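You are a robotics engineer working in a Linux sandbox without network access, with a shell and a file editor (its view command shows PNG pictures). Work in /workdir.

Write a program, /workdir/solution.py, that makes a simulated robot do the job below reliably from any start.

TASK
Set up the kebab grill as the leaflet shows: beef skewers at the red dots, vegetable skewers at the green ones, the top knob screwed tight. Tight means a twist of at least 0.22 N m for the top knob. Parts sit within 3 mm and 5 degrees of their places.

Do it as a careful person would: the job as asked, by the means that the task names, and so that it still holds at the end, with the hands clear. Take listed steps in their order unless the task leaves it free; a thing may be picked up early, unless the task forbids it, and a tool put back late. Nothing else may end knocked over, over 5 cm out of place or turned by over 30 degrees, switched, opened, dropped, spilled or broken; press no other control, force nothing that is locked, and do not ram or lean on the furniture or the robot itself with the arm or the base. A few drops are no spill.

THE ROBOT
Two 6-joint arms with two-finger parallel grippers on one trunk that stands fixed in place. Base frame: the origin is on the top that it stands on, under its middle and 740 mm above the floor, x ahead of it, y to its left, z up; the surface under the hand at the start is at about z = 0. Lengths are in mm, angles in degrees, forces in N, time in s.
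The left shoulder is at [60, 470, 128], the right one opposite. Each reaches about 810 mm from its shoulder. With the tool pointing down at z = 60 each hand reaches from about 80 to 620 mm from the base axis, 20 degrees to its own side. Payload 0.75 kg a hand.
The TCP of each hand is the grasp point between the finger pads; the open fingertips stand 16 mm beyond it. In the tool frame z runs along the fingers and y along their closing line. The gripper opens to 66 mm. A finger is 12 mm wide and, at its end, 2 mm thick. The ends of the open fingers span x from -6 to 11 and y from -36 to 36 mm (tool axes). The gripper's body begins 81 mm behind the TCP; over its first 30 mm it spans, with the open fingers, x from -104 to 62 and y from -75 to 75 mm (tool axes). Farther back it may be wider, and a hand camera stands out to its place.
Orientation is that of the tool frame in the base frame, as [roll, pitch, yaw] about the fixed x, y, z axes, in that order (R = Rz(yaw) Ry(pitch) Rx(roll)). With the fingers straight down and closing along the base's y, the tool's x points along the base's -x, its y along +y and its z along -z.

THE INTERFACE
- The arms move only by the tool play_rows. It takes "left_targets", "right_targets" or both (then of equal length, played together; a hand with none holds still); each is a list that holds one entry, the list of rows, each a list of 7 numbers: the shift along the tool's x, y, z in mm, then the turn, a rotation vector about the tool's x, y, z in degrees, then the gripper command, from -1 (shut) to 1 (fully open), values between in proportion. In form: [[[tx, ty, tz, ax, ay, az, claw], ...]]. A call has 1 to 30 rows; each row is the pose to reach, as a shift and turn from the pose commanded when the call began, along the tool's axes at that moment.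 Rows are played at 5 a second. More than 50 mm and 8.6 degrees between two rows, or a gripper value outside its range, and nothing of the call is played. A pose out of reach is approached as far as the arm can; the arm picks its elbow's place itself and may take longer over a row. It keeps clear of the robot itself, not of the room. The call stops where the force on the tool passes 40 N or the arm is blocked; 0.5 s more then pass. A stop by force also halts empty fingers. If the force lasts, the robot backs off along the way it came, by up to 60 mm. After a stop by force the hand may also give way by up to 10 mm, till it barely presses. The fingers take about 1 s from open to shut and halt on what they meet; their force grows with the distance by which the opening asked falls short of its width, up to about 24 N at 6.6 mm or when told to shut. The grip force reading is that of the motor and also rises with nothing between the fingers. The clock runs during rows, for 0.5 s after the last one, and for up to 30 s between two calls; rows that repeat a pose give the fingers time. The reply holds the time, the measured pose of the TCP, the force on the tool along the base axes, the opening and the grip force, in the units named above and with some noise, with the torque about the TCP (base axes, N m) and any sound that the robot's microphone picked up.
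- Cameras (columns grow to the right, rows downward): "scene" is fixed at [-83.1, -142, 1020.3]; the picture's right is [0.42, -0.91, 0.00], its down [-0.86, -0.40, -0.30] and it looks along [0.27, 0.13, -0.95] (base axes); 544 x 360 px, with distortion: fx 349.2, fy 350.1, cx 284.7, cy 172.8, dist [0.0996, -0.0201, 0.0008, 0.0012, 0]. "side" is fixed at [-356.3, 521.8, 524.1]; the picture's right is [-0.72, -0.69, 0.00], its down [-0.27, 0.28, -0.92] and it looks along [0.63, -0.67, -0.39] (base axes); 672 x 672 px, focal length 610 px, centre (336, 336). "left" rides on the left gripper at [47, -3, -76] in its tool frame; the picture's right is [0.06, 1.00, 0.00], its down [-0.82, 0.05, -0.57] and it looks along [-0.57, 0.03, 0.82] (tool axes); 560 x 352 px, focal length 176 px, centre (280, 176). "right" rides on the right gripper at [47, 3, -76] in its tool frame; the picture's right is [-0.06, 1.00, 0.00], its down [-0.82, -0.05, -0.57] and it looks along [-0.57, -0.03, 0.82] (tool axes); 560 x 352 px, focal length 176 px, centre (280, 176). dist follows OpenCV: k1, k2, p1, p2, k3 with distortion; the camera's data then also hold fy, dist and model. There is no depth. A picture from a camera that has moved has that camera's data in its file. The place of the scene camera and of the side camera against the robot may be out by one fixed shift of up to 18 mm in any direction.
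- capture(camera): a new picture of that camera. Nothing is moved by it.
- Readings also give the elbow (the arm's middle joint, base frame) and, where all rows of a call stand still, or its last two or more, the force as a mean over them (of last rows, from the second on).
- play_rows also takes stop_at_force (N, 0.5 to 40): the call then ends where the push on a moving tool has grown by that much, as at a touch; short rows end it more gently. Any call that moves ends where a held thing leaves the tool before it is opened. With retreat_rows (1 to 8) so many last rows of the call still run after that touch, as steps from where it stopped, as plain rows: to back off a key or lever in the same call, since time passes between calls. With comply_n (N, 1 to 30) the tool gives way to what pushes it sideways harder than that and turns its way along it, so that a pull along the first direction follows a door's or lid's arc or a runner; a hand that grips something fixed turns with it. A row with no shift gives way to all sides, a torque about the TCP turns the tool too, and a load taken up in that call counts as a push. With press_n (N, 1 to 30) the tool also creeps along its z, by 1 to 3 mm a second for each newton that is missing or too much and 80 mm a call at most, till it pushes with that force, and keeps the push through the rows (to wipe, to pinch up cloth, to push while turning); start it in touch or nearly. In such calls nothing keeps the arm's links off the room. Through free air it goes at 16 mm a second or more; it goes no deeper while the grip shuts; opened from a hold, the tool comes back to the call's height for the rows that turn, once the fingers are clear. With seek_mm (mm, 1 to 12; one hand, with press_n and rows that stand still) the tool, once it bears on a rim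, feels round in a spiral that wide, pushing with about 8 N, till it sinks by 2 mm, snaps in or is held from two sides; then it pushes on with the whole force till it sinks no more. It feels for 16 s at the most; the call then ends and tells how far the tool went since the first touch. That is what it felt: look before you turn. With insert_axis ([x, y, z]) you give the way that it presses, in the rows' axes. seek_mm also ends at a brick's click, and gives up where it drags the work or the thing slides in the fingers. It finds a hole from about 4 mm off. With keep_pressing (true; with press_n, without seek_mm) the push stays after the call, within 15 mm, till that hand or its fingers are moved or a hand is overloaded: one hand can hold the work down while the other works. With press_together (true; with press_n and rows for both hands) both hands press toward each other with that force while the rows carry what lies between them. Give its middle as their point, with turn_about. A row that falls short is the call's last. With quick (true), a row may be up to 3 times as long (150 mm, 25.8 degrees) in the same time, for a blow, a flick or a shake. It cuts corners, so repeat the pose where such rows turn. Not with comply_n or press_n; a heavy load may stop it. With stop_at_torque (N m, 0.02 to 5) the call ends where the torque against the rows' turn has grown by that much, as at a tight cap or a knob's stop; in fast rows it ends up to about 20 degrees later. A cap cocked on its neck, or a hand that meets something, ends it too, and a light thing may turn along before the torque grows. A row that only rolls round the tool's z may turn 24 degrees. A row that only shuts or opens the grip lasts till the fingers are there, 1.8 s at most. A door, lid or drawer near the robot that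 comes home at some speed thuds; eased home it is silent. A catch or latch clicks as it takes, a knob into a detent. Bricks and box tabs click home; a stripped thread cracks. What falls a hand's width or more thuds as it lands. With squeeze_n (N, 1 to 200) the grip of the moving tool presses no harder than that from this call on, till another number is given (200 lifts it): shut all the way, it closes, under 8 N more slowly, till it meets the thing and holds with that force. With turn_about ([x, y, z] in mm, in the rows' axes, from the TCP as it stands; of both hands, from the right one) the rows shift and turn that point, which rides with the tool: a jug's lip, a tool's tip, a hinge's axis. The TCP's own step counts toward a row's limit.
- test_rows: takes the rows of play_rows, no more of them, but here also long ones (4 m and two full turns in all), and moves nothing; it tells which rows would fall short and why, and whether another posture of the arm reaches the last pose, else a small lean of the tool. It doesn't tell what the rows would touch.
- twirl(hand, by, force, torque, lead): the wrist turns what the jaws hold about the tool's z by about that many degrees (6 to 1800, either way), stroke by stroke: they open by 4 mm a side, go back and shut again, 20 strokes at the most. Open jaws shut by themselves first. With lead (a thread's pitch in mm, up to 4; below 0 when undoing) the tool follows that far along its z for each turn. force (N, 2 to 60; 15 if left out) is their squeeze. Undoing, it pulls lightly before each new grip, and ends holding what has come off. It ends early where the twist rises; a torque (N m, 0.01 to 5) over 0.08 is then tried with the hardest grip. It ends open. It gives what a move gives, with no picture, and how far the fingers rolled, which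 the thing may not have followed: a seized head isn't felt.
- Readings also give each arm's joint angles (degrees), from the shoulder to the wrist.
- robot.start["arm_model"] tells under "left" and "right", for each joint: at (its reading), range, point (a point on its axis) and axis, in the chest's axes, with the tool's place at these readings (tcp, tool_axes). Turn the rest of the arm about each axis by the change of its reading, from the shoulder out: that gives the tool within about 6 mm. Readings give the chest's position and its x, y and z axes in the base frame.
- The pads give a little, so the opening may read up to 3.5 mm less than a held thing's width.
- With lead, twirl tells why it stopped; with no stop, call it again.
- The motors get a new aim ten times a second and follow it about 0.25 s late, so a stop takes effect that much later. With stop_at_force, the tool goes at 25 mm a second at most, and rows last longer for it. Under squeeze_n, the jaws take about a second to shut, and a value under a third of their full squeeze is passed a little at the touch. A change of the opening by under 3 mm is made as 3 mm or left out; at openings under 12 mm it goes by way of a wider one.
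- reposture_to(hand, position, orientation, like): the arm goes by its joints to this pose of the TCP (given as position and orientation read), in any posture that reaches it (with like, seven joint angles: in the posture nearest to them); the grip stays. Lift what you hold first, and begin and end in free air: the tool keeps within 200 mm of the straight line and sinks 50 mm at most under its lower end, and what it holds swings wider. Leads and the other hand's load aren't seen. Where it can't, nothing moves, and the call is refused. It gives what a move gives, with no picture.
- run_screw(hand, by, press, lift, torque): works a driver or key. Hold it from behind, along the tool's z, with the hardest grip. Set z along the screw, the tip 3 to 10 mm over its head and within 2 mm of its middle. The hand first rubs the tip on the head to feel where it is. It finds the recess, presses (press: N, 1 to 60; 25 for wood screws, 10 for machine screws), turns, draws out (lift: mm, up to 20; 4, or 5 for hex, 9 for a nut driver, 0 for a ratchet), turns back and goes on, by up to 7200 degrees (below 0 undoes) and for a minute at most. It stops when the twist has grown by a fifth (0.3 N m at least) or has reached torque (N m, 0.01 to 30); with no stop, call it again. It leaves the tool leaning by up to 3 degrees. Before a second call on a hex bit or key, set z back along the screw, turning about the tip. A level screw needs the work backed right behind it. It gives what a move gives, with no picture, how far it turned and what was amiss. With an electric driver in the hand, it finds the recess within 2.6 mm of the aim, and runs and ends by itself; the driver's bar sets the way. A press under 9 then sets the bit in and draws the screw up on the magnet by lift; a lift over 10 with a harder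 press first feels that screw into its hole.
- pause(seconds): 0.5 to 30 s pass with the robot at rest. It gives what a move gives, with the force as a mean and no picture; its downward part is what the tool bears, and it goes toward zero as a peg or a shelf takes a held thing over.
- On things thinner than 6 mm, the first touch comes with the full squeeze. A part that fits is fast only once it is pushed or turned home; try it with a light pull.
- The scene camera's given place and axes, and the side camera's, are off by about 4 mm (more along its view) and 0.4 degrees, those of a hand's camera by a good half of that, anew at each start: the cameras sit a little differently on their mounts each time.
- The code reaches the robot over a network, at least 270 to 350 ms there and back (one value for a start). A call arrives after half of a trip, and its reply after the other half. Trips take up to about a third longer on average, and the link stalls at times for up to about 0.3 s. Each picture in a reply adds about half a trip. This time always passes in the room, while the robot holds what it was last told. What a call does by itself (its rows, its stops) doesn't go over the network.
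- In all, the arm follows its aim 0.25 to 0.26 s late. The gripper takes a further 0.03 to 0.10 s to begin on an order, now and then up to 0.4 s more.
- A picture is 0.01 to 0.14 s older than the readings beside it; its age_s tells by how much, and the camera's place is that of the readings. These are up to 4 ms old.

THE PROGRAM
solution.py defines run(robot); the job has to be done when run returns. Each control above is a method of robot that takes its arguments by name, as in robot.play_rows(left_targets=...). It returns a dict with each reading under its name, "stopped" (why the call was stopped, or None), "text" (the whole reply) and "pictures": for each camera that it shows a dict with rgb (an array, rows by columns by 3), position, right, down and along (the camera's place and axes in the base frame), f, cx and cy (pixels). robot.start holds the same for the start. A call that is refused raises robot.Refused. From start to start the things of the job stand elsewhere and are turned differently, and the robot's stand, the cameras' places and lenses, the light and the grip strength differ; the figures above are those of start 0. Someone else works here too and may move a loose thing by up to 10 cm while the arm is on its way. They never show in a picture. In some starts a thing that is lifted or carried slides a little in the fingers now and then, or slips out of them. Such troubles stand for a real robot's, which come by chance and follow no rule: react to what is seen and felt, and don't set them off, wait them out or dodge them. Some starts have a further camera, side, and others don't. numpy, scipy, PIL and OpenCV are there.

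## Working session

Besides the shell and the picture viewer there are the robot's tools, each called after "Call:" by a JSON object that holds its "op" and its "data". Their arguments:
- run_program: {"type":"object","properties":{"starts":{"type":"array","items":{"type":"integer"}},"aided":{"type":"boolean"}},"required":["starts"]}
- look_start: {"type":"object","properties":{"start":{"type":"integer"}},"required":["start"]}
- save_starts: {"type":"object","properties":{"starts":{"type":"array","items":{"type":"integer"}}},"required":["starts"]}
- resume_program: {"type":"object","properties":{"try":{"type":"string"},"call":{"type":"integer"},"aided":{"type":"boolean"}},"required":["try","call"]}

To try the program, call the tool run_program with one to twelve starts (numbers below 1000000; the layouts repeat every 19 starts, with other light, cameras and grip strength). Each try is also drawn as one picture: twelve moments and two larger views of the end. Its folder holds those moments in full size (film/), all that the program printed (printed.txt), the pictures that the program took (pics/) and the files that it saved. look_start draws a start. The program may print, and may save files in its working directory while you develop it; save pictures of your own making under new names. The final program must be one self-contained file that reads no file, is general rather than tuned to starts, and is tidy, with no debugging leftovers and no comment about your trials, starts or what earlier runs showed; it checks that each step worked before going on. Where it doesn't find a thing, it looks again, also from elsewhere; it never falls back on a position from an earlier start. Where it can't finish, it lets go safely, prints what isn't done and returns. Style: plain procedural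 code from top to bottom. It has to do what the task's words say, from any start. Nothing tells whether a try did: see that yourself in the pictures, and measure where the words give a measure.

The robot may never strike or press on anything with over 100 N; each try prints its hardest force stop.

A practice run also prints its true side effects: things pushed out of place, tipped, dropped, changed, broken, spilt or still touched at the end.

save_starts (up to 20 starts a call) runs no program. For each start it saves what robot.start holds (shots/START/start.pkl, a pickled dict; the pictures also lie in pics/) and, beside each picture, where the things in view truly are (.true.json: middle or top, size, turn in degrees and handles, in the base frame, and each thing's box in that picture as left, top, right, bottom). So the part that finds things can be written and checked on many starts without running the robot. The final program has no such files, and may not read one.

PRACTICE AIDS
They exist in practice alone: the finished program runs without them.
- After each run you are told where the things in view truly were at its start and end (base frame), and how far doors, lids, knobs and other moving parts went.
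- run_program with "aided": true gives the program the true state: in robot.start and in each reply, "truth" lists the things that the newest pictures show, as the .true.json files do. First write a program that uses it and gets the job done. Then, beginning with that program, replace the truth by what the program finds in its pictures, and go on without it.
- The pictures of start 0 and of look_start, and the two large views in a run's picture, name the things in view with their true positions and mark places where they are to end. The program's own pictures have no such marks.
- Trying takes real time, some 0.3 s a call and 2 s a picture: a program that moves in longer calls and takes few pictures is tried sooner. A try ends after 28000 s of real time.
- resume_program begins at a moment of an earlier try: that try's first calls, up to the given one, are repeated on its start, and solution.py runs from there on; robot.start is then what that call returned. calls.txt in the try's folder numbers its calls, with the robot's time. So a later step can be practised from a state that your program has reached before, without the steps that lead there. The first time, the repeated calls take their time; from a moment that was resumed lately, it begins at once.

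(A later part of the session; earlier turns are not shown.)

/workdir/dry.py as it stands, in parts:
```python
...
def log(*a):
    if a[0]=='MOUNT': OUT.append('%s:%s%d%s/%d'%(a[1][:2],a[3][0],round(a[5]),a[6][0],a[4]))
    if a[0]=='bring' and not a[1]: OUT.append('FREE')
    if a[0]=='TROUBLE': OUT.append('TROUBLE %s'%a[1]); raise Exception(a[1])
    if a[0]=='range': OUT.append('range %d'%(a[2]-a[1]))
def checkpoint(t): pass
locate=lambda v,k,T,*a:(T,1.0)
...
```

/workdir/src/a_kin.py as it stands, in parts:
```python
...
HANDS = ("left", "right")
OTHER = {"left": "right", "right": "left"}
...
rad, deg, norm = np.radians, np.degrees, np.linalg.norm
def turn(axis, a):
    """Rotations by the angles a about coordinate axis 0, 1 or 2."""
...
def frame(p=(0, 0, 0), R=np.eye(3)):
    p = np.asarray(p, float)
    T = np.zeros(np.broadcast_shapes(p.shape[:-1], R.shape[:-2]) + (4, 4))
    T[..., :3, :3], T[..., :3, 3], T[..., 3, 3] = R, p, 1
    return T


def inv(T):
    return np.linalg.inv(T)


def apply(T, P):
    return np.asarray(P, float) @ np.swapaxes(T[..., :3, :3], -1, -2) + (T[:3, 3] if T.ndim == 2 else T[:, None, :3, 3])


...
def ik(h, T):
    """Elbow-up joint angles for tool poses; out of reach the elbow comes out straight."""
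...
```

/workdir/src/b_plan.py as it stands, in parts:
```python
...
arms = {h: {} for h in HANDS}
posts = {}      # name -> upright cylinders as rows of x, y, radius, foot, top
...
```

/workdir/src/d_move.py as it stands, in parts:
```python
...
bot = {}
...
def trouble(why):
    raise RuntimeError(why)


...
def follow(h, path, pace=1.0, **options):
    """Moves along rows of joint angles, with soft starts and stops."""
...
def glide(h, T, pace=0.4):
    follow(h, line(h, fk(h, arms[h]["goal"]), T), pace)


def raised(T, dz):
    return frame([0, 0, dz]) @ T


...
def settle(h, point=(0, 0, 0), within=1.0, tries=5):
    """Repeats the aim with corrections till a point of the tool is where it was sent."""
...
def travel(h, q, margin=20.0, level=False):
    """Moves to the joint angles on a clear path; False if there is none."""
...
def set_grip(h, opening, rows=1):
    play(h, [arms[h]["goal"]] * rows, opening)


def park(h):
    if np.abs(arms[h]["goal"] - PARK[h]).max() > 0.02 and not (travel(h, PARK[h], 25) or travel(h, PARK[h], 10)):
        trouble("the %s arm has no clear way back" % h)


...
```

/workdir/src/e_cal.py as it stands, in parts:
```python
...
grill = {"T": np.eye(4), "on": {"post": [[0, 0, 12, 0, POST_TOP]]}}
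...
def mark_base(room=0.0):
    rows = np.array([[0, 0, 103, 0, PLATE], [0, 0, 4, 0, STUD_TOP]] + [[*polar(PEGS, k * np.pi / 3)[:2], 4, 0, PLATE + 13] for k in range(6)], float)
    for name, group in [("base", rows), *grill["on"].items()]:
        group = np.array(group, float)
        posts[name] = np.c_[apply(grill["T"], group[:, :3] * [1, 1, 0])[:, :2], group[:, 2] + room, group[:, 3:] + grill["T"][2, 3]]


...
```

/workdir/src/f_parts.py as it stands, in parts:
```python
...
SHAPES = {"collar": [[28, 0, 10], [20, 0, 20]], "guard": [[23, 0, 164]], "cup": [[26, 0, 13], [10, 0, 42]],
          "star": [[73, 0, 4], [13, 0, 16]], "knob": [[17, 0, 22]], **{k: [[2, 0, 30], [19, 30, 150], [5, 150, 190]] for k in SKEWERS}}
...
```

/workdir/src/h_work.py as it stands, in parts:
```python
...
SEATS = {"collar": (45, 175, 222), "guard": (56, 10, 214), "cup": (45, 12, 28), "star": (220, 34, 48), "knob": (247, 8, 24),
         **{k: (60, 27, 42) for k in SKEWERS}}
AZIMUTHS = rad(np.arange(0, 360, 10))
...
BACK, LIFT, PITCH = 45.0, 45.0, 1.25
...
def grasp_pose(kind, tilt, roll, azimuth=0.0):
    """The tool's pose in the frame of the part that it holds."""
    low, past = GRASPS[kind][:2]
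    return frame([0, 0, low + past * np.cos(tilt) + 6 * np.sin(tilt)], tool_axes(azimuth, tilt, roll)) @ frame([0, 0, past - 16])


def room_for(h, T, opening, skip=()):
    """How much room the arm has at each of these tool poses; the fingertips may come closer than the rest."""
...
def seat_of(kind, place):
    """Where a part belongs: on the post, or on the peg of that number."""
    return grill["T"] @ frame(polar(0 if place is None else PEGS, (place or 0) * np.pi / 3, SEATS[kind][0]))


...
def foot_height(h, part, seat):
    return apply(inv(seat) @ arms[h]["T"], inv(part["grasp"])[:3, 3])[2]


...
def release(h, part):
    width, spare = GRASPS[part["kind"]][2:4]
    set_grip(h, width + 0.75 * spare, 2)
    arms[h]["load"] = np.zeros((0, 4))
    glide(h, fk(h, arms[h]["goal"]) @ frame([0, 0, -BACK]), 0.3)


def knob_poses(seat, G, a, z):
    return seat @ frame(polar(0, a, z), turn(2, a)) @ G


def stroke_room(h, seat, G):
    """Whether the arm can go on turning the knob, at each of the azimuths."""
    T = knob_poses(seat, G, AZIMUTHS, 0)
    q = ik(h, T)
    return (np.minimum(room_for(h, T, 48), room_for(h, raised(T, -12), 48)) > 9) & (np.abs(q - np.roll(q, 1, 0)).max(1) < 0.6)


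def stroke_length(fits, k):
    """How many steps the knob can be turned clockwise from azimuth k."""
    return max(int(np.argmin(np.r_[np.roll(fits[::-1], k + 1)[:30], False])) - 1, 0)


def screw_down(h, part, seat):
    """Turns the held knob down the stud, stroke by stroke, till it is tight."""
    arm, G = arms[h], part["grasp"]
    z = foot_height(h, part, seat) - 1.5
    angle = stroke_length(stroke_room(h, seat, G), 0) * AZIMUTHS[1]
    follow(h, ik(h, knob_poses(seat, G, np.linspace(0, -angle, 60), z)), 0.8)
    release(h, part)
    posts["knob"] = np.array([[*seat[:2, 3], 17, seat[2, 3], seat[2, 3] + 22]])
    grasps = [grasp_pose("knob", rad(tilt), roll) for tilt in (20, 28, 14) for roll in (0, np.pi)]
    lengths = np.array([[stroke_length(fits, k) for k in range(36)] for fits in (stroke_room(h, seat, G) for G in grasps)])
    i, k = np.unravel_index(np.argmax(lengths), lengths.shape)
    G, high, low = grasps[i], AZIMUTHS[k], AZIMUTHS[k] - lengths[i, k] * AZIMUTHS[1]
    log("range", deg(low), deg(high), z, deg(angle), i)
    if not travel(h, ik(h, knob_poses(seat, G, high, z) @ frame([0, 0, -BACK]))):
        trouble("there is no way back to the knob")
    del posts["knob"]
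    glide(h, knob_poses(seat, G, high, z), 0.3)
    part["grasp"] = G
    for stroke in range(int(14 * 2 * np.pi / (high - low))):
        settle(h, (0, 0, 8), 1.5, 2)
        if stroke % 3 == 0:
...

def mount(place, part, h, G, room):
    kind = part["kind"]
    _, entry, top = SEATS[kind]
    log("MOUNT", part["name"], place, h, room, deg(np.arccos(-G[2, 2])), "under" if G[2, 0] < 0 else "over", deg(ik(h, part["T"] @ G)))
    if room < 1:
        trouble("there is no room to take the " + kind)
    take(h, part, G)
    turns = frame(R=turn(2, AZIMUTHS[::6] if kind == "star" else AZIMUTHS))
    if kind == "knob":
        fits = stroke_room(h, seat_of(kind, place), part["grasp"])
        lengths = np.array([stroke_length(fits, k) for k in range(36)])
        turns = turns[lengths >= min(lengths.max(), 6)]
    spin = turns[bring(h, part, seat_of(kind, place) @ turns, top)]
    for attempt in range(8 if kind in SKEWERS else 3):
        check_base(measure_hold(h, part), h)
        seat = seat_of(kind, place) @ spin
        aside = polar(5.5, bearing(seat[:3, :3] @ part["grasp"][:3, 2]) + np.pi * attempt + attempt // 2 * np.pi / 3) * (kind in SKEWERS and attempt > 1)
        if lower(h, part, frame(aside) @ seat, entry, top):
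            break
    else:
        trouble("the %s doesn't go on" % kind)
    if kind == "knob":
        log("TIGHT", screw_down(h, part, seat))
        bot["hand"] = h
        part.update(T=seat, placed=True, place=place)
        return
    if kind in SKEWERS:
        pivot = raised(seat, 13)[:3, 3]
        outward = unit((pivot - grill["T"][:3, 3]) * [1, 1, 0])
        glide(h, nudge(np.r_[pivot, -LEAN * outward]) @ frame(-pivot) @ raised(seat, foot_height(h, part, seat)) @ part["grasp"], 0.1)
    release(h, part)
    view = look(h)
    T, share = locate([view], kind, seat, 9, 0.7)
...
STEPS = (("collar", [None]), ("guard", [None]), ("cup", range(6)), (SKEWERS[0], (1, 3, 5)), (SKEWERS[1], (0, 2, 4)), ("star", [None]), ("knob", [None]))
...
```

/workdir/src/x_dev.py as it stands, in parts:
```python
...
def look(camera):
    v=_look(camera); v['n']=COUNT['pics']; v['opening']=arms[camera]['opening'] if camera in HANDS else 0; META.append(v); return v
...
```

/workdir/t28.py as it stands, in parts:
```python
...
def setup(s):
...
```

```bash
cd /workdir && cat src/g_survey.py src/x_dev.py src/y_full.py dry.py t28.py lib.py mk.sh t35.py; cat fake.py v.py
```

```text
# ---------------------------------------------------------------- survey of the table from above

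CELL = 2.5
GRID = np.stack(np.meshgrid(np.arange(-100, 760, CELL), np.arange(-560, 560, CELL), [0.0], indexing="ij"), -1)[:, :, 0]
PATCH = np.stack(np.meshgrid(*[np.arange(-50, 51) * CELL] * 2, indexing="ij"), -1)
RACK = np.array([[i * 62.0, j * 62.0, 0] for i in (-1, 0, 1) for j in (-0.5, 0.5)])


def add_shades(view):
    """Adds maps of how grey, light, red and green each pixel is against the wood of the table."""
    logs = np.log(view["rgb"] + 6)
    warm, plum, light = logs @ [1, 0, -1], logs @ [1, -2, 1], logs.mean(-1)
    table = GRID[(GRID[..., 0] > 0) & (GRID[..., 0] < 560) & (np.abs(GRID[..., 1]) < 400)][::7]
    uv = project(view, table)
    wood = sample(np.dstack([warm, plum, light]).astype(np.float32), uv[sample(view["open"], uv) > 0.99])
    wood = np.median(wood[wood[:, 0] >= np.percentile(wood[:, 0], 45)], 0)
    view["shades"] = np.dstack([np.clip((wood[0] - warm - 0.04) / 0.28, 0, 1), np.clip(light - wood[2], -1, 1),
                                np.clip((plum - wood[1] - 0.15) / 0.4, 0, 1), np.clip((wood[1] - plum - 0.15) / 0.3, 0, 1)]).astype(np.float32)
    return view


def from_above(view, z):
    return sample(view["shades"], project(view, GRID + [0, 0, z]))


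def band(r0, r1, at=(0, 0)):
    r = norm(PATCH - at, axis=-1)
    return np.clip(np.minimum(r - r0 if r0 else CELL, r1 - r) / CELL + 0.5, 0, 1)


def mean_in(image, mask):
    return cv2.filter2D(image, -1, (mask / mask.sum()).astype(np.float32), borderType=cv2.BORDER_REPLICATE)


def peaks(score, least, apart, count):
    """Places and heights of the best peaks of a score map."""
    score, found = score.copy(), []
    while len(found) < count and score.max() > least:
        at = GRID.reshape(-1, 3)[np.argmax(score)]
        found.append((at, float(score.max())))
        score[norm(GRID - at, axis=-1) < apart] = -9
    return found


def spot_base(view):
    top = from_above(view, PLATE)
    both = top[..., 0] + top[..., 1]
    found = peaks(np.minimum(mean_in(top[..., 0], band(60, 97)), mean_in(both, band(85, 99)) - mean_in(both, band(104, 116))), 0.45, 200, 1)
    return found[0][0] if found else None


def star_mask(yaw, grow):
    mask = band(0, 12 + grow)
    for a in yaw + np.arange(6) * np.pi / 3:
        along, across = PATCH @ [np.cos(a), np.sin(a)], PATCH @ [-np.sin(a), np.cos(a)]
        spoke = np.clip((2.5 + grow - np.abs(across)) / CELL + 0.5, 0, 1) * (along > 0) * (along < PEGS - 9)
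        mask = np.maximum.reduce([mask, spoke, band(max(8 - grow, 0), 11 + grow, polar(PEGS, a)[:2])])
    return mask


def ring_score(view, r, z):
    """How well the picture's edges run round a level circle about each place."""
    top = cv2.GaussianBlur(sample(view["rgb"], project(view, GRID + [0, 0, z])), (0, 0), 0.6)
    slope = ((cv2.Sobel(top, -1, 0, 1) + 1j * cv2.Sobel(top, -1, 1, 0)) ** 2).mean(-1) / 64
    slope /= np.abs(slope) + 9
    kernel = band(r - 2.5, r + 2.5)
    kernel = kernel * np.exp(2j * bearing(PATCH)) / kernel.sum()
    return sum(cv2.filter2D(np.float32(f(slope)), -1, np.float32(f(kernel))) for f in (np.real, np.imag))


def part_scores(view):
    """For each kind of part, how well it would explain the picture at each place, and how much this picture counts there."""
    grey, light = np.moveaxis(from_above(view, 12)[..., :2], -1, 0)
    body, hole, round_it = mean_in(grey, band(15, 25)), mean_in(grey, band(0, 8)), mean_in(grey, band(31, 40))
    scores = {"cup": np.minimum(body, hole + 0.1) - round_it,
              "collar": body - round_it - 0.8 * hole + 0.4 * mean_in(light, band(15, 25)),
              "knob": np.minimum(mean_in(grey, band(0, 14)) - mean_in(grey, band(21, 29)), -1.3 * mean_in(light, band(0, 6))),
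              "guard": ring_score(view, 22, 164)}
    grey = from_above(view, 4)[..., 0]
    scores["star"] = np.max([mean_in(grey, star_mask(a, 0)) - 1.5 * mean_in(grey, band(0, 82) * (1 - star_mask(a, 5)))
                             for a in rad(np.arange(0, 60, 5))], 0)
    eye = view["T"][:3, 3]
    steep = np.float32((eye[2] / norm(GRID - eye, axis=-1)) ** 4)
    return {kind: (score, steep * sample(view["open"], project(view, GRID + [0, 0, SHAPES[kind][0][2]]))) for kind, score in scores.items()}


def skewer_scores(view):
    """How well a beef or a vegetable skewer, standing at each place, would explain the picture."""
    return np.mean([from_above(view, z)[..., 2:] for z in np.arange(50, 195, 12)], 0)


def spot_rack(view):
    food = skewer_scores(view).max(-1)
    food = mean_in(food, band(0, 6)) - 0.7 * mean_in(food, band(22, 34))
    yaws = rad(np.arange(0, 180, 3))
    racks = np.array([mean_in(food, sum(band(0, 3, p[:2]) for p in RACK @ turn(2, a).T)) for a in yaws])
    found = peaks(racks.max(0), 0.12, 200, 1)
    return frame(found[0][0], turn(2, yaws[np.argmax(racks.max((1, 2)))])) if found else None


def spot_leaflet(view):
    """The middle of the leaflet's foot, with x into the leaflet, and the foot's length; None if it isn't seen."""
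    top = from_above(view, 5)
    paper = (cv2.GaussianBlur(top[..., 0], (0, 0), 1) > 0.4) & (GRID[..., 0] > 380) & (GRID[..., 0] < 680)
    paper |= (top[..., 2:].max(-1) > 0.2) | (top[..., 1] < -0.5)
    paper = ndimage.binary_opening(ndimage.binary_fill_holes(paper & (GRID[..., 0] > 380)), np.ones((27, 45)))
    labels, n = ndimage.label(paper & (np.abs(GRID[..., 1]) < 480))
    if not n:
        return None
    paper = labels == 1 + np.argmax(np.bincount(labels.ravel())[1:])
    columns = np.flatnonzero(paper.any(0))
    foot = GRID[paper.argmax(0)[columns], columns]
    foot = foot[foot[:, 0] < np.percentile(foot[:, 0], 20) + 25]
    slope, x = np.polyfit(foot[:, 1], foot[:, 0], 1)
    y = (foot[0, 1] + foot[-1, 1]) / 2
    return frame([x + slope * y, y, 0], turn(2, -np.arctan(slope))), foot[-1, 1] - foot[0, 1]


def best_views(views, kind, T, count=2):
    """The hand pictures that show a place best."""
    top = SHAPES[kind][-1][2]
    P = apply(T, np.r_[polar(SHAPES[kind][-1][0], np.arange(6.0), top), [[0, 0, top / 2]]])
    walls = walls_round(T)
    rated = [((sample(v["open"], project(v, P)) * unblocked(v["T"][:3, 3], P, walls)).mean() ** 4 * v["T"][2, 3]
              / norm(v["T"][:3, 3] - P[-1]) ** 2, i) for i, v in enumerate(views) if "hand" in v]
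    return [views[i] for worth, i in sorted(rated, reverse=True)[:count] if worth > 4e-4]


def find_standing(views, kind, count, taken):
    """Poses of up to so many parts of a kind, away from the places that are taken."""
    for view in views:
        if "scores" not in view:
            view["scores"] = part_scores(add_shades(view))
    score, weight = np.moveaxis([view["scores"][kind] for view in views], 1, 0)
    score = (score * weight).sum(0) / (weight.sum(0) + 0.2)
    score[(GRID[..., 0] < 40) | (np.abs(GRID[..., 1]) > 520)] = 0
    for x, y, r in taken:
        score[np.hypot(GRID[..., 0] - x, GRID[..., 1] - y) < r] = 0
    found = []
    for at, height in peaks(score, {"collar": 0.2, "guard": 0.25}.get(kind, 0.35), 40, count + 6):
        T = frame(at + UP * grill["T"][2, 3])
        shown = best_views(views, kind, T)
        T, share = locate(shown, kind, T, 12) if shown else (T, 0)
        if share > 0.55:
            found.append((share + height, T))
    return [T for _, T in sorted(found, key=lambda f: -f[0])[:count]]


def taken_places(but=None):
    rows = [[*grill["T"][:2, 3], 112]] + [[*p[:2], 40] for p in posts["rack"]]
    return rows + [[*p["T"][:2, 3], SHAPES[p["kind"]][0][0] + 12] for p in parts if p is not but and not p["placed"]]


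def mark_rack(T):
    places = apply(T, RACK)
    posts["rack"] = np.array([[*p[:2], r, 0, top] for r, top in ((11, 38), (36, 9)) for p in places])
    return places


def stand_clear():
    """Marks what is fixed in the room and takes both hands out of the picture."""
    posts["mast"] = np.array([[0, 0, 55, 0, 110], [-20, 0, 45, 0, 250], [-60, 0, 45, 200, 400], [-110, 0, 50, 350, 600]], float)
    slabs["wall"] = frame([800, 0, 0]), np.array([150, 2000, 2000])
    slabs["other kit"] = frame([450, 750, 0]), np.array([250, 300, 220])
    slabs["leaflet"] = frame([440, -170, 0], turn(1, rad(28))) @ frame([100, 0, 160]), np.array([100, 280, 170])
    slabs["unknown"] = frame([380, 0, 0]), np.array([320, 320, 205])
    for h in HANDS:
        renew_aim(h)
        T = arms[h]["T"]
        a = bearing(T[:3, 3] - SHOULDER[h])
        glide(h, frame(T[:3, 3] + polar(-45, a, 60), turn(2, a) @ turn(1, rad(-12)) @ turn(2, -a) @ T[:3, :3]), 1.0)
    slabs["tall"] = frame([275, 40, 0]), np.array([70, 90, 260])
    for h in HANDS:
        park(h)


def survey():
    """Finds the base, the leaflet and the rack, calibrates the arms and finds all parts."""
    scene = add_shades(look("scene"))
    at, rack, leaflet = spot_base(scene), spot_rack(scene), spot_leaflet(scene)
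    grill["T"] = frame(at)
    del slabs["tall"]
    mark_base(25)
    slabs["unknown"] = frame([380, 0, 0]), np.array([280, 300, 165])
    posts["rack"] = np.array([[*p[:2], 35, 0, 205] for p in apply(rack, RACK)])
    views = [scene] + calibrate()
    shift = frame(np.r_[grill["T"][:2, 3] - at[:2], 0])
    bot["scene"] = scene["T"] = shift @ scene["T"]
    slabs["leaflet"] = shift @ leaflet[0] @ frame([-10, 0, 0], turn(1, rad(28))) @ frame([100, 0, 160]), np.array([100, leaflet[1] / 2 + 15, 170])
    places = mark_rack(shift @ rack)
    food = np.array([skewer_scores(scene)[norm(GRID - p, axis=-1) < 7].mean(0) for p in places])
    order = np.argsort(food[:, 1] - food[:, 0])
    for k, p in enumerate(places[order]):
        add_part(SKEWERS[k // 3], frame(p + UP * (grill["T"][2, 3] + IN_RACK)))
    for kind, count in (("star", 1), ("collar", 1), ("cup", 6), ("knob", 1), ("guard", 1)):
        for T in find_standing(views, kind, count, taken_places()):
            add_part(kind, T)
    del slabs["unknown"]
    return views

import pickle, time, traceback, base64
LOG=[]; META=[]; COUNT={'calls':0,'pics':0}
np.set_printoptions(precision=1,suppress=True,linewidth=200)
def log(*a):
    LOG.append('%d %.0fs p%d '%(COUNT['calls'],bot['reply']['clock'],COUNT['pics'])+' '.join('%.2f'%x if isinstance(x,(float,np.floating)) else str(np.array(x)).replace('\n','') if isinstance(x,list) else str(x) for x in a))
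class Spy:
    def __init__(s,r): s.r=r; s.start=r.start; s.Refused=r.Refused
    def __getattr__(s,n):
        def f(**k):
            COUNT['calls']+=1; COUNT['pics']+=n=='capture'
            o=getattr(s.r,n)(**k)
            if n!='capture':
                if o.get('stopped') or n not in('play_rows','pause','reposture_to'): log(n,'|',o.get('stopped'),'|',o['text'][:400] if n!='play_rows' else '')
                TRACE.append((COUNT['calls'],n,{a:b for a,b in o.items() if a not in('pictures','truth')}))
            else: TRUTH[COUNT['pics']]=o.get('truth')
            return o
        return f
TRACE=[]; TRUTH={}; STATES={}
_look=look
def look(camera):
    v=_look(camera); v['n']=COUNT['pics']; v['opening']=arms[camera]['opening'] if camera in HANDS else 0; META.append(v); return v
def checkpoint(tag):
    STATES[COUNT['calls']]=pickle.dumps(dict(arms=arms,posts=posts,slabs=slabs,grill={k:x for k,x in grill.items()},parts=parts,count=COUNT,bot={k:x for k,x in bot.items() if k not in('robot','reply')})); log('CHECKPOINT',tag)
def restore(robot,blob):
    S=pickle.loads(base64.b64decode(blob)); bot['robot']=robot
    for d,k in ((arms,'arms'),(posts,'posts'),(slabs,'slabs'),(grill,'grill'),(COUNT,'count')): d.clear(); d.update(S[k])
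    bot.update(S['bot']); parts[:]=S['parts']; COUNT['pics']=0; call('pause',seconds=0.5)
def run(robot):
    t0=time.time()
    try: dev_main(Spy(robot))
    except Exception: LOG.append(traceback.format_exc()[-900:]); print(LOG[-1][-90:])
    finally:
        open('log.txt','w').write('\n'.join(LOG)+'\n')
        keep=[{k:x for k,x in v.items() if k not in('rgb','open','shades','scores','slope')} for v in META]
        pickle.dump(dict(views=keep,arms=arms,grill=grill,parts=parts,posts=posts,trace=TRACE,truth=TRUTH,states=STATES),open('out.pkl','wb'))
        print('real %.0f s'%(time.time()-t0),COUNT)
def dev_main(robot):
    wake(robot); stand_clear(); survey(); log('survey',' '.join('%s%d,%d'%(p['name'][:2],*p['T'][:2,3]) for p in parts)); checkpoint('survey')
    assemble()
    h=bot['hand']; arm=arms[h]; T0=arm['T']; B=grill['T']
    for k in range(0,12):
        play(h,[ik(h,B@frame(R=turn(2,rad(-3*k)))@inv(B)@T0)]*3); m=bot['reply'][h+'_moment']
        log('more',3*k,100*np.array(m),deg(arm['goal']-arm['q']),deg(rotvec(arm['T'][:3,:3]@T0[:3,:3].T)),arm['opening'],bot['reply']['text'].count('sound'))
        if m[2]>0.6: break
    set_grip(h,50,2); arm['load']=np.zeros((0,4)); renew_aim(h); glide(h,arm['T']@frame([0,0,-BACK])); check_base(look(h),h); park(h); look('scene')
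exec(open('t28.py').read().split("if __name__")[0])
OUT=[]
def log(*a):
    if a[0]=='MOUNT': OUT.append('%s:%s%d%s/%d'%(a[1][:2],a[3][0],round(a[5]),a[6][0],a[4]))
    if a[0]=='bring' and not a[1]: OUT.append('FREE')
    if a[0]=='TROUBLE': OUT.append('TROUBLE %s'%a[1]); raise Exception(a[1])
    if a[0]=='range': OUT.append('range %d'%(a[2]-a[1]))
def checkpoint(t): pass
locate=lambda v,k,T,*a:(T,1.0)
measure_hold=lambda h,p:None
check_base=lambda v,h:True
holding=lambda h,p:True
food_edges=lambda v,C:np.zeros((0,12))
_fh=foot_height
foot_height=lambda h,p,s:max(_fh(h,p,s),0)
if __name__=='__main__':
  for s in map(int,sys.argv[1:]):
    R=setup(s); OUT.clear(); t0=time.time()
    if not any(p['kind']=='star' for p in parts): add_part('star',frame([560,170,0]))
    try: assemble()
    except Exception as e:
        import traceback; OUT.append(traceback.format_exc()[-300:])
    print(s,' '.join(OUT),'sim %.0f cpu %.0fs'%(R.clock,time.time()-t0),flush=True)
# planning over all layouts with the true places
exec(open('lib.py').read()); exec(open('fake.py').read())
K={'heater collar':'collar','heater guard':'guard','drip cup':'cup','top star':'star','beef skewer':'beef skewer','vegetable skewer':'vegetable skewer'}
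def setup(s):
    posts.clear(); slabs.clear(); parts.clear(); grill['on']={"post": [[0, 0, 12, 0, POST_TOP]]}
    R=Fake(s); wake(R); stand_clear(); del slabs['tall'],slabs['unknown']
    slabs['leaflet']=frame([490,-180,0],turn(1,rad(28)))@frame([100,0,160]),np.array([100,230,170])
    seen=[]
    for t in truth(s):
        c=np.array(t['centre'][:2]+[0.])
        if any(n==t['name'] and norm(c-p)<10 for n,p in seen): continue
        seen.append((t['name'],c))
        if 'base' in t['name']: grill['T']=frame(c,turn(2,dice.uniform(0,2)))
        elif t['name'] in K: add_part(K[t['name']],frame(c+UP*(12 if 'skewer' in t['name'] else 0)))
    add_part('knob',frame([430,-110,0])); mark_base()
    posts['rack']=np.array([[*p['T'][:2,3],11,0,38] for p in parts if p['kind'] in SKEWERS])
    return R
def log(*a): pass
if __name__=='__main__':
  for s in map(int,sys.argv[1:]):
    setup(s); out=[]; t0=time.time()
    for kind,ks in (('collar',[None]),('guard',[None]),('cup',range(6)),(SKEWERS[0],(1,3,5)),(SKEWERS[1],(0,2,4)),('star',[None]),('knob',[None])):
        seats=[seat_of(kind,k) for k in ks]
        while seats:
            loose=[p for p in parts if p['kind']==kind and not p['placed']]
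            if not loose: break
            seat,part,h,G,room=choose_move(loose,seats); seats=[x for x in seats if x is not seat]; part['placed']=True
            out.append('%s:%s%d%s/%d'%(kind[:2],h[0],round(deg(np.arccos(-G[2,2]))),'u' if G[2,0]<0 else 'o',room))
            grill["on"][part["name"]] = [[*apply(inv(grill["T"]), seat[:3, 3])[:2], r, SEATS[kind][0] + foot, SEATS[kind][0] + top] for r, foot, top in SHAPES[kind]]; mark_base()
    print(s,' '.join(out),'%.0fs'%(time.time()-t0),flush=True)
import glob,pickle,sys,time
exec(''.join(open(f).read() for f in sorted(glob.glob('/workdir/src/[a-h]_*.py'))))
from v import sheet
np.set_printoptions(precision=2,suppress=True,linewidth=200)
def draw(v,T,e,scale=3,crop=None,dim=True):
    im=cv2.resize(np.clip(v['rgb']*((0.7+0.3*v['open'][...,None]) if dim else 1),0,255).astype(np.uint8),None,fx=scale,fy=scale,interpolation=cv2.INTER_CUBIC)
    if e is not None and len(e):
        for p in (project(v,e[:,:3],T)+.5)*scale-.5: cv2.circle(im,(int(round(p[0])),int(round(p[1]))),1 if scale>2 else 0,(255,0,255),-1)
    if crop is not None:
        pad=400*scale; im=np.pad(im,((pad,pad),(pad,pad),(0,0))); x0,y0=[int(np.clip(c,-380,700)*scale)+pad for c in crop[:2]]
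        im=im[y0:y0+int((crop[3]-crop[1])*scale),x0:x0+int((crop[2]-crop[0])*scale)]
    return np.ascontiguousarray(im)
def load_out(d):
    O=pickle.load(open(d+'/out.pkl','rb'))
    for v in O.get('views',[]): v['rgb']=v['rgb'].astype(np.float32); v['open']=v['open'].astype(np.float32)
    return O
def load_run(d):
    from PIL import Image
    O=pickle.load(open(d+'/out.pkl','rb')); files=sorted(f for f in glob.glob(d+'/pics/*.png') if not f.split('/')[-1].startswith('000'))
    V={}
    for v,f in zip(O['views'],files):
        v['rgb']=np.asarray(Image.open(f).convert('RGB'),np.float32); v['open']=np.ones(v['rgb'].shape[:2],np.float32); V[v['n']]=v
        if 'hand' in v: cover_fingers(v,O['arms'][v['hand']]['mount'],v['opening'])
    O['V']=V; return O
def held_pic(v,scale=2,crop=(140,20,420,300),G='G1'):
    if G in v:
        C=v[G]@inv(v['holder'])@v['T']; return draw(v,C,np.vstack([part_edges(v['kind'],C),v.get('food',np.zeros((0,12)))]),scale,crop,False)
    return draw(v,None,None,scale,crop,False)
posts['mast']=np.array([[0,0,55,0,110.]])
#!/bin/bash
cd /workdir && cat src/[a-h]_*.py "$@" > solution.py && python -c "import ast;ast.parse(open('solution.py').read())" && wc -l solution.py
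import re,sys
for s in (0,12,5,11,9):
    L=open('runs/008_start%d/log.txt'%s).read().split('MOUNT ')[1:]
    for b in L:
        if not b.startswith(sys.argv[1]): continue
        ls=b.split('\n'); g=lambda k:[re.sub(r'\s+',' ',l.split(k,1)[1]) for l in ls if k in l]
        ats=[a.split('miss')[0].strip(' []').split() for a in g('  at ')]
        print(s,ls[0].split('[')[0][-22:],[l.split()[2] for l in ls if ' hold ' in l],'H',[x.split(' ',1+('skew' in b[:20]))[-1] for x in g(' hold ')],'W',[x.split(' ',1+('skew' in b[:20]))[-1][:22] for x in g(' wide ')],'z',' '.join(a[2] for a in ats))
# offline robot: perfect joints, checks the row limits; pictures are blank
import json
def truth(s):
    th={}
    for f in glob.glob('/workdir/shots/%d/pics/*.true.json'%(s%19)):
        for t in json.load(open(f))['things']: th[(t['name'],tuple(t['centre']))]=t
    return list(th.values())
class Fake:
    class Refused(Exception): pass
    def __init__(s,n,scene=None):
        s.start=pickle.load(open('/workdir/shots/%d/start.pkl'%n,'rb')); s.start['truth']=truth(n); s.scene=scene
        s.cmd={h:read_pose(s.start,h) for h in HANDS}; s.mount={h:inv(s.cmd[h])@make_view(s.start['pictures'][h])['T'] for h in HANDS}
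        s.open={h:66. for h in HANDS}; s.clock=0; s.calls=0; s.pics=0; s.width={h:0 for h in HANDS}; s.way={h:np.zeros(6) for h in HANDS}
        s.q={h:ik(h,s.cmd[h]) for h in HANDS}
    def step(s,h,T):
        qc=ik(h,T); assert norm(fk(h,qc)[:3,3]-T[:3,3])<0.1,'out of reach'
        assert np.abs(qc-s.q[h]).max()<0.5,'jump'
        g=weight_torques(h,qc); c=qc+GIVE*g; b=STICK+[0,rad(.065)*abs(g[1]),0,0,0,0]; s.q[h]=np.clip(s.q[h],c-b,c+b)
    def reply(s):
        r={'clock':s.clock,'stopped':None,'text':''}; s.calls+=1
        for h in HANDS:
            T=fk(h,s.q[h]); r.update({h+'_position':T[:3,3].tolist(),h+'_orientation':Rotation.from_matrix(T[:3,:3]).as_euler('xyz',degrees=True).tolist(),h+'_opening':max(s.open[h],s.width[h]),h+'_force':[0,0,0],h+'_moment':[0,0,0],h+'_grasp_force':0})
        return r
    def play_rows(s,left_targets=None,right_targets=None,**k):
        for h,t in (('left',left_targets),('right',right_targets)):
            if t is None: continue
            rows=np.array(t[0]); assert 1<=len(rows)<=30,len(rows); prev=s.cmd[h]
            for r in rows:
                T=s.cmd[h]@frame(r[:3],Rotation.from_rotvec(rad(r[3:6])).as_matrix()); D=inv(prev)@T; w=deg(rotvec(D[:3,:3]))
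                assert norm(D[:3,3])<=50 and norm(w)<=8.6 and -1<=r[6]<=1,('row too long',norm(D[:3,3]),w)
                prev=T; s.step(h,T)
            s.cmd[h]=prev; s.open[h]=(rows[-1,6]+1)*33; s.clock+=.2*len(rows)+.9
        return s.reply()
    def reposture_to(s,hand,position,orientation):
        s.cmd[hand]=frame(position,Rotation.from_euler('xyz',orientation,degrees=True).as_matrix()); s.step(hand,s.cmd[hand]); s.clock+=1.7
        return s.reply()
    def pause(s,seconds): s.clock+=seconds; return s.reply()
    def capture(s,camera):
        p=dict(s.start['pictures'][camera]); s.pics+=1
        if camera in HANDS:
            T=fk(camera,s.q[camera])@s.mount[camera]; p.update(position=T[:3,3],right=T[:3,0],down=T[:3,1],along=T[:3,2])
        elif s.scene is not None: p=s.scene
        return {'pictures':{camera:p}}
import sys
from PIL import Image, ImageDraw
def sheet(paths,out,scale=2,cols=2,crop=None,rot=True,labels=None):
    ims=[]
    for k,p in enumerate(paths):
        im=Image.open(p).convert('RGB') if isinstance(p,str) else Image.fromarray(p)
        c=crop[k] if isinstance(crop,list) else crop
        if c: im=im.crop(c)
        if rot and (not isinstance(p,str) or 'left' in p or 'right' in p): im=im.rotate(180)
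        im=im.resize((int(im.width*scale),int(im.height*scale)),Image.BICUBIC)
        ImageDraw.Draw(im).text((3,3),labels[k] if labels else (p.split('/')[-1] if isinstance(p,str) else str(k)),fill=(255,255,0),font_size=14)
        ims.append(im)
    w=max(i.width for i in ims);h=max(i.height for i in ims)
    W=Image.new('RGB',(w*min(cols,len(ims)),h*((len(ims)+cols-1)//cols)))
    for i,im in enumerate(ims): W.paste(im,((i%cols)*w,(i//cols)*h))
    W.save(out)
```

```bash
cd /workdir && cat > t40.py <<'EOF'
# stroke room for the knob on the finished grill
exec(open('t28.py').read().split("if __name__")[0])
for s in (0,2,5,11,13):
    setup(s)
    for kind,ks in STEPS[:-1]:
        for k,p in zip(ks,[p for p in parts if p['kind']==kind]):
            seat=seat_of(kind,k); posts.pop(p['name'])
            grill["on"][p["name"]] = [[*apply(inv(grill["T"]), seat[:3, 3])[:2], r, SEATS[kind][0] + foot, SEATS[kind][0] + top] for r, foot, top in SHAPES[kind]]
    mark_base(); seat=seat_of('knob',None); print(s,grill['T'][:2,3])
    for h in HANDS:
        for tilt in (10,20,28,36):
            for roll in (0,np.pi):
                G=grasp_pose('knob',rad(tilt),roll); T=knob_poses(seat,G,AZIMUTHS,0)
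                r=np.minimum(room_for(h,T,48),room_for(h,raised(T,-12),48))
                print(h[0],tilt,'%.0f'%roll,''.join('.' if x<-50 else '-' if x<0 else str(int(min(x,9))) for x in r))
EOF
OMP_NUM_THREADS=1 python t40.py
```

```text
0 [310.  -8.]
l 10 0 ....................................
l 10 3 ....................................
l 20 0 .................999999999998.......
l 20 3 .................99999..99998.......
l 28 0 ................99999999999999......
l 28 3 ................999999..999999......
l 36 0 ................99999999999999......
l 36 3 ................999999..999999......
r 10 0 999.............................9999
r 10 3 999.............................99..
r 20 0 999999.......................9999999
r 20 3 999999.......................99999..
r 28 0 9999999.....................99999999
r 28 3 9999999.....................9999999.
r 36 0 9999999....................999999999
r 36 3 9999999....................99999999.
2 [240.  50.]
l 10 0 999998......999999999999999999999999
l 10 3 999998......99999999999999..99999999
l 20 0 99.............999999999999999999999
l 20 3 99.............99999999999..99999999
l 28 0 99..............99999999999999999999
l 28 3 99..............9999999999.899999999
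l 36 0 9...............99999999999999999999
l 36 3 9...............9999999999.999999999
r 10 0 ....................................
r 10 3 ....................................
r 20 0 999999999...........................
r 20 3 9998.8999...........................
r 28 0 99999999999.......................99
r 28 3 9999.999999.......................99
r 36 0 99999999999.......................99
r 36 3 9999.999999.......................99
5 [273. -16.]
l 10 0 ...........................99998....
l 10 3 ...........................9..98....
l 20 0 .......................9999999999999
l 20 3 .......................999998.999999
l 28 0 9.....................99999999999999
l 28 3 9.....................9999999.999999
l 36 0 9.....................99999999999999
l 36 3 9.....................9999999.999999
r 10 0 999999999999999...................99
r 10 3 999998.89999999...................99
r 20 0 999999999999999...................99
r 20 3 999999.99999999...................99
r 28 0 9999999999999998..................99
r 28 3 999999.999999998..................99
r 36 0 9999999999999999.................999
r 36 3 999999.999999999.................999
11 [280.  12.]
l 10 0 9......................9999999999999
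l 10 3 9......................999999..99999
l 20 0 99....................99999999999999
l 20 3 99....................9999999..99999
l 28 0 99...................999999999999999
l 28 3 99...................99999999..99999
l 36 0 999..................999999999999999
l 36 3 999..................99999999..99999
r 10 0 ....89999...........................
r 10 3 ....89..9...........................
r 20 0 9999999999999.......................
r 20 3 999999..99999.......................
r 28 0 99999999999999......................
r 28 3 999999..999999......................
r 36 0 999999999999999....................9
r 36 3 999999..9999999....................9
13 [316.  28.]
l 10 0 ...............9999999999999........
l 10 3 ...............99999..999999........
l 20 0 .............9999999999999999.......
l 20 3 .............9999999..9999999.......
l 28 0 .............99999999999999999......
l 28 3 .............9999999..99999999......
l 36 0 ............999999999999999999......
l 36 3 ............999999998.99999999......
r 10 0 ....................................
r 10 3 ....................................
r 20 0 9.............................999999
r 20 3 9.............................998.99
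r 28 0 999.........................99999999
r 28 3 999.........................99999.99
r 36 0 9999.......................999999999
r 36 3 9999.......................999999.99
```

```bash
cd /workdir && python - <<'EOF'
s=open('src/h_work.py').read()
a=s.index('def screw_down'); b=s.index('def mount(')
s=s[:a]+'''def screw_down(seat, z):
    """Turns the knob down the stud, stroke by stroke, till it is tight."""
    ways = [(h, grasp_pose("knob", rad(tilt), 0)) for h in HANDS for tilt in (20, 28)]
    lengths = np.array([[stroke_length(fits, k) for k in range(36)] for fits in (stroke_room(h, seat, G) for h, G in ways)])
    i, k = np.unravel_index(np.argmax(lengths - np.array([0, 2, 0, 2])[:, None]), lengths.shape)
    (h, G), high, low = ways[i], AZIMUTHS[k], AZIMUTHS[k] - lengths[i, k] * AZIMUTHS[1]
    arm, middle = arms[h], (high + low) / 2
    log("range", deg(low), deg(high), z, i)
    park(OTHER[h])
    set_grip(h, 52)
    if not travel(h, ik(h, knob_poses(seat, G, middle, z) @ frame([0, 0, -BACK]))):
        trouble("there is no way back to the knob")
    T, share = locate([look(h)], "knob", raised(seat, z), 3, 3.0)
    log("knob at", share, apply(inv(seat), T[:3, 3]))
    glide(h, knob_poses(seat, G, middle, z), 0.3)
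    bot["hand"] = h
    for stroke in range(int(14 * 2 * np.pi / (high - low))):
        follow(h, ik(h, knob_poses(seat, G, np.linspace(low if stroke else middle, high, 60), z)), 1.15)
        settle(h, (0, 0, 8), 1.5, 2)
        if stroke % 3 == 0:
            T, share = locate([look(h)], "knob", raised(seat, z), 3, 3.0)
            log("knob at", share, apply(inv(seat), T[:3, 3]))
        set_grip(h, 0)
        drop = PITCH * (high - low) / (2 * np.pi)
        stopped = follow(h, ik(h, knob_poses(seat, G, np.linspace(high, low, 60), np.linspace(z, z - drop, 60))), 1.0, stop_at_torque=0.2)
        z = max(z - drop, -12)
        log("stroke", stroke, stopped, z, apply(inv(seat), apply(arm["T"], inv(G)[:3, 3])), bot["reply"][h + "_force"], 100 * np.array(bot["reply"][h + "_moment"]), arm["opening"])
        if stopped:
            return True
        set_grip(h, 46)
    return False


'''+s[b:]
s=s.replace('''    turns = frame(R=turn(2, AZIMUTHS[::6] if kind == "star" else AZIMUTHS))
    if kind == "knob":
        fits = stroke_room(h, seat_of(kind, place), part["grasp"])
        lengths = np.array([stroke_length(fits, k) for k in range(36)])
        turns = turns[lengths >= min(lengths.max(), 6)]
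''','''    turns = frame(R=turn(2, AZIMUTHS[::6] if kind == "star" else AZIMUTHS))
''')
s=s.replace('''        log("TIGHT", screw_down(h, part, seat))
        bot["hand"] = h
''','''        z = foot_height(h, part, seat) - 1.5
        angle = stroke_length(stroke_room(h, seat, part["grasp"]), 0) * AZIMUTHS[1]
        log("first", z, deg(angle))
        follow(h, ik(h, knob_poses(seat, part["grasp"], np.linspace(0, -angle, 60), z)), 0.8)
        release(h, part)
        posts["knob"] = np.array([[*seat[:2, 3], 17, seat[2, 3], seat[2, 3] + 22]])
        checkpoint("knob on")
        tight = screw_down(seat, z)
        log("TIGHT", tight)
''')
s=s.replace('''room_for(h, T, 48), room_for(h, raised(T, -12), 48)) > 9''','''room_for(h, T, 48, ["knob"]), room_for(h, raised(T, -12), 48, ["knob"])) > 9''')
open('src/h_work.py','w').write(s)
EOF
(OMP_NUM_THREADS=1 python dry.py 0 2 5 7 9 > d1.txt &  OMP_NUM_THREADS=1 python dry.py 11 13 2 15 17 > d2.txt; wait); cat d1.txt d2.txt
```

```text
0 co:r53u/5 gu:l50o/20 cu:l25o/16 cu:r33o/14 cu:r25o/16 cu:r25o/16 cu:r25o/16 cu:r33o/20 be:l35u/18 be:l25u/20 be:l25u/21 ve:r45u/22 ve:l25u/18 ve:l25u/18 st:l20u/14 kn:r20o/12 range 119 sim 1179 cpu 35s
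2 co:r46o/7 gu:l40o/15 cu:l50o/8 cu:r42o/14 cu:r25o/16 cu:r33o/25 cu:r25o/16 cu:r33o/20 be:l25u/22 be:l25u/21 be:l25u/23 ve:l25u/16 ve:l25u/20 ve:l25u/18 st:l20u/14 kn:r20o/11 range 220 TROUBLE the right arm has no clear way back      ~~~~~~~~^^
  File "<string>", line 1449, in assemble
  File "/workdir/dry.py", line 6, in log
    if a[0]=='TROUBLE': OUT.append('TROUBLE %s'%a[1]); raise Exception(a[1])
                                                       ^^^^^^^^^^^^^^^^^^^^^
Exception: the right arm has no clear way back
 sim 665 cpu 57s
5 co:r46o/7 gu:r50o/22 cu:l33o/19 cu:r25o/10 cu:r25o/16 cu:r33o/25 cu:r25o/16 cu:r25o/16 be:l35u/16 be:l25u/20 be:l25u/22 ve:l35u/11 ve:l25u/18 ve:l25u/18 st:l20o/11 kn:r20o/12 range 160 sim 1117 cpu 43s
7 co:r46o/7 gu:l50o/18 cu:l25o/16 cu:l25o/16 cu:r33o/20 cu:r25o/16 cu:r33o/20 cu:r25o/16 be:l25u/24 be:l25u/23 be:l25u/19 ve:l25u/12 ve:l25u/18 ve:l25u/21 st:l20u/14 kn:r28o/12 range 170 TROUBLE the right arm has no clear way back      ~~~~~~~~^^
  File "<string>", line 1449, in assemble
  File "/workdir/dry.py", line 6, in log
    if a[0]=='TROUBLE': OUT.append('TROUBLE %s'%a[1]); raise Exception(a[1])
                                                       ^^^^^^^^^^^^^^^^^^^^^
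Exception: the right arm has no clear way back
 sim 655 cpu 46s
9 co:r46o/7 gu:r50o/21 cu:l33o/18 cu:l42o/14 cu:r25o/16 cu:r25o/16 cu:r25o/16 cu:r25o/16 be:l25u/20 be:l25u/21 be:l25u/20 ve:l25u/12 FREE ve:l25u/25 ve:l25u/18 st:l20o/14 kn:r20o/12 range 160 TROUBLE the right arm has no clear way back      ~~~~~~~~^^
  File "<string>", line 1449, in assemble
  File "/workdir/dry.py", line 6, in log
    if a[0]=='TROUBLE': OUT.append('TROUBLE %s'%a[1]); raise Exception(a[1])
                                                       ^^^^^^^^^^^^^^^^^^^^^
Exception: the right arm has no clear way back
 sim 643 cpu 51s
11 co:r46o/2 gu:r50o/20 cu:l25o/16 cu:l25o/16 cu:r25o/16 cu:r25o/16 cu:r25o/16 cu:r33o/19 be:l25u/20 be:l25u/19 be:l25u/23 ve:l25u/12 FREE ve:l25u/18 ve:l25u/21 st:l20u/14 kn:r20o/12 range 150 TROUBLE the right arm has no clear way back      ~~~~~~~~^^
  File "<string>", line 1449, in assemble
  File "/workdir/dry.py", line 6, in log
    if a[0]=='TROUBLE': OUT.append('TROUBLE %s'%a[1]); raise Exception(a[1])
                                                       ^^^^^^^^^^^^^^^^^^^^^
Exception: the right arm has no clear way back
 sim 656 cpu 58s
13 co:r46o/2 gu:l50o/21 cu:l25o/11 cu:l33o/18 cu:r33o/20 cu:r25o/16 cu:r25o/16 cu:r33o/20 be:l25u/20 be:l25u/22 be:l25u/22 ve:l25u/16 ve:l25u/16 ve:l25u/27 st:l20u/14 kn:r28o/12 range 150 TROUBLE the right arm has no clear way back      ~~~~~~~~^^
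  File "<string>", line 1449, in assemble
  File "/workdir/dry.py", line 6, in log
    if a[0]=='TROUBLE': OUT.append('TROUBLE %s'%a[1]); raise Exception(a[1])
                                                       ^^^^^^^^^^^^^^^^^^^^^
Exception: the right arm has no clear way back
 sim 650 cpu 47s
2 co:r46o/6 gu:l40o/15 cu:l42o/10 FREE cu:r33o/10 cu:r25o/16 cu:r33o/20 cu:r33o/20 cu:r33o/21 be:l25u/22 be:l25u/21 be:l25u/20 ve:l25u/17 ve:l25u/21 ve:l25u/18 st:l20u/14 kn:r20o/11 range 220 sim 1139 cpu 61s
15 co:r46o/7 gu:l50o/22 cu:l33o/10 cu:r50o/11 cu:r25o/16 cu:r33o/21 cu:r25o/16 cu:r25o/16 be:l25u/20 be:l25u/22 be:l25u/21 ve:l25u/16 ve:l25u/21 ve:l25u/18 st:l20u/14 kn:r28o/12 range 249 sim 1125 cpu 56s
17 co:r46o/6 gu:r50o/22 cu:l33o/15 cu:r33o/15 cu:r25o/16 cu:r33o/24 cu:r25o/16 cu:r25o/16 be:l35u/16 be:l25u/20 be:l25u/20 ve:r45u/22 ve:l25u/16 ve:l25u/24 st:l20u/14 kn:r20o/12 range 150 sim 1119 cpu 43s
```

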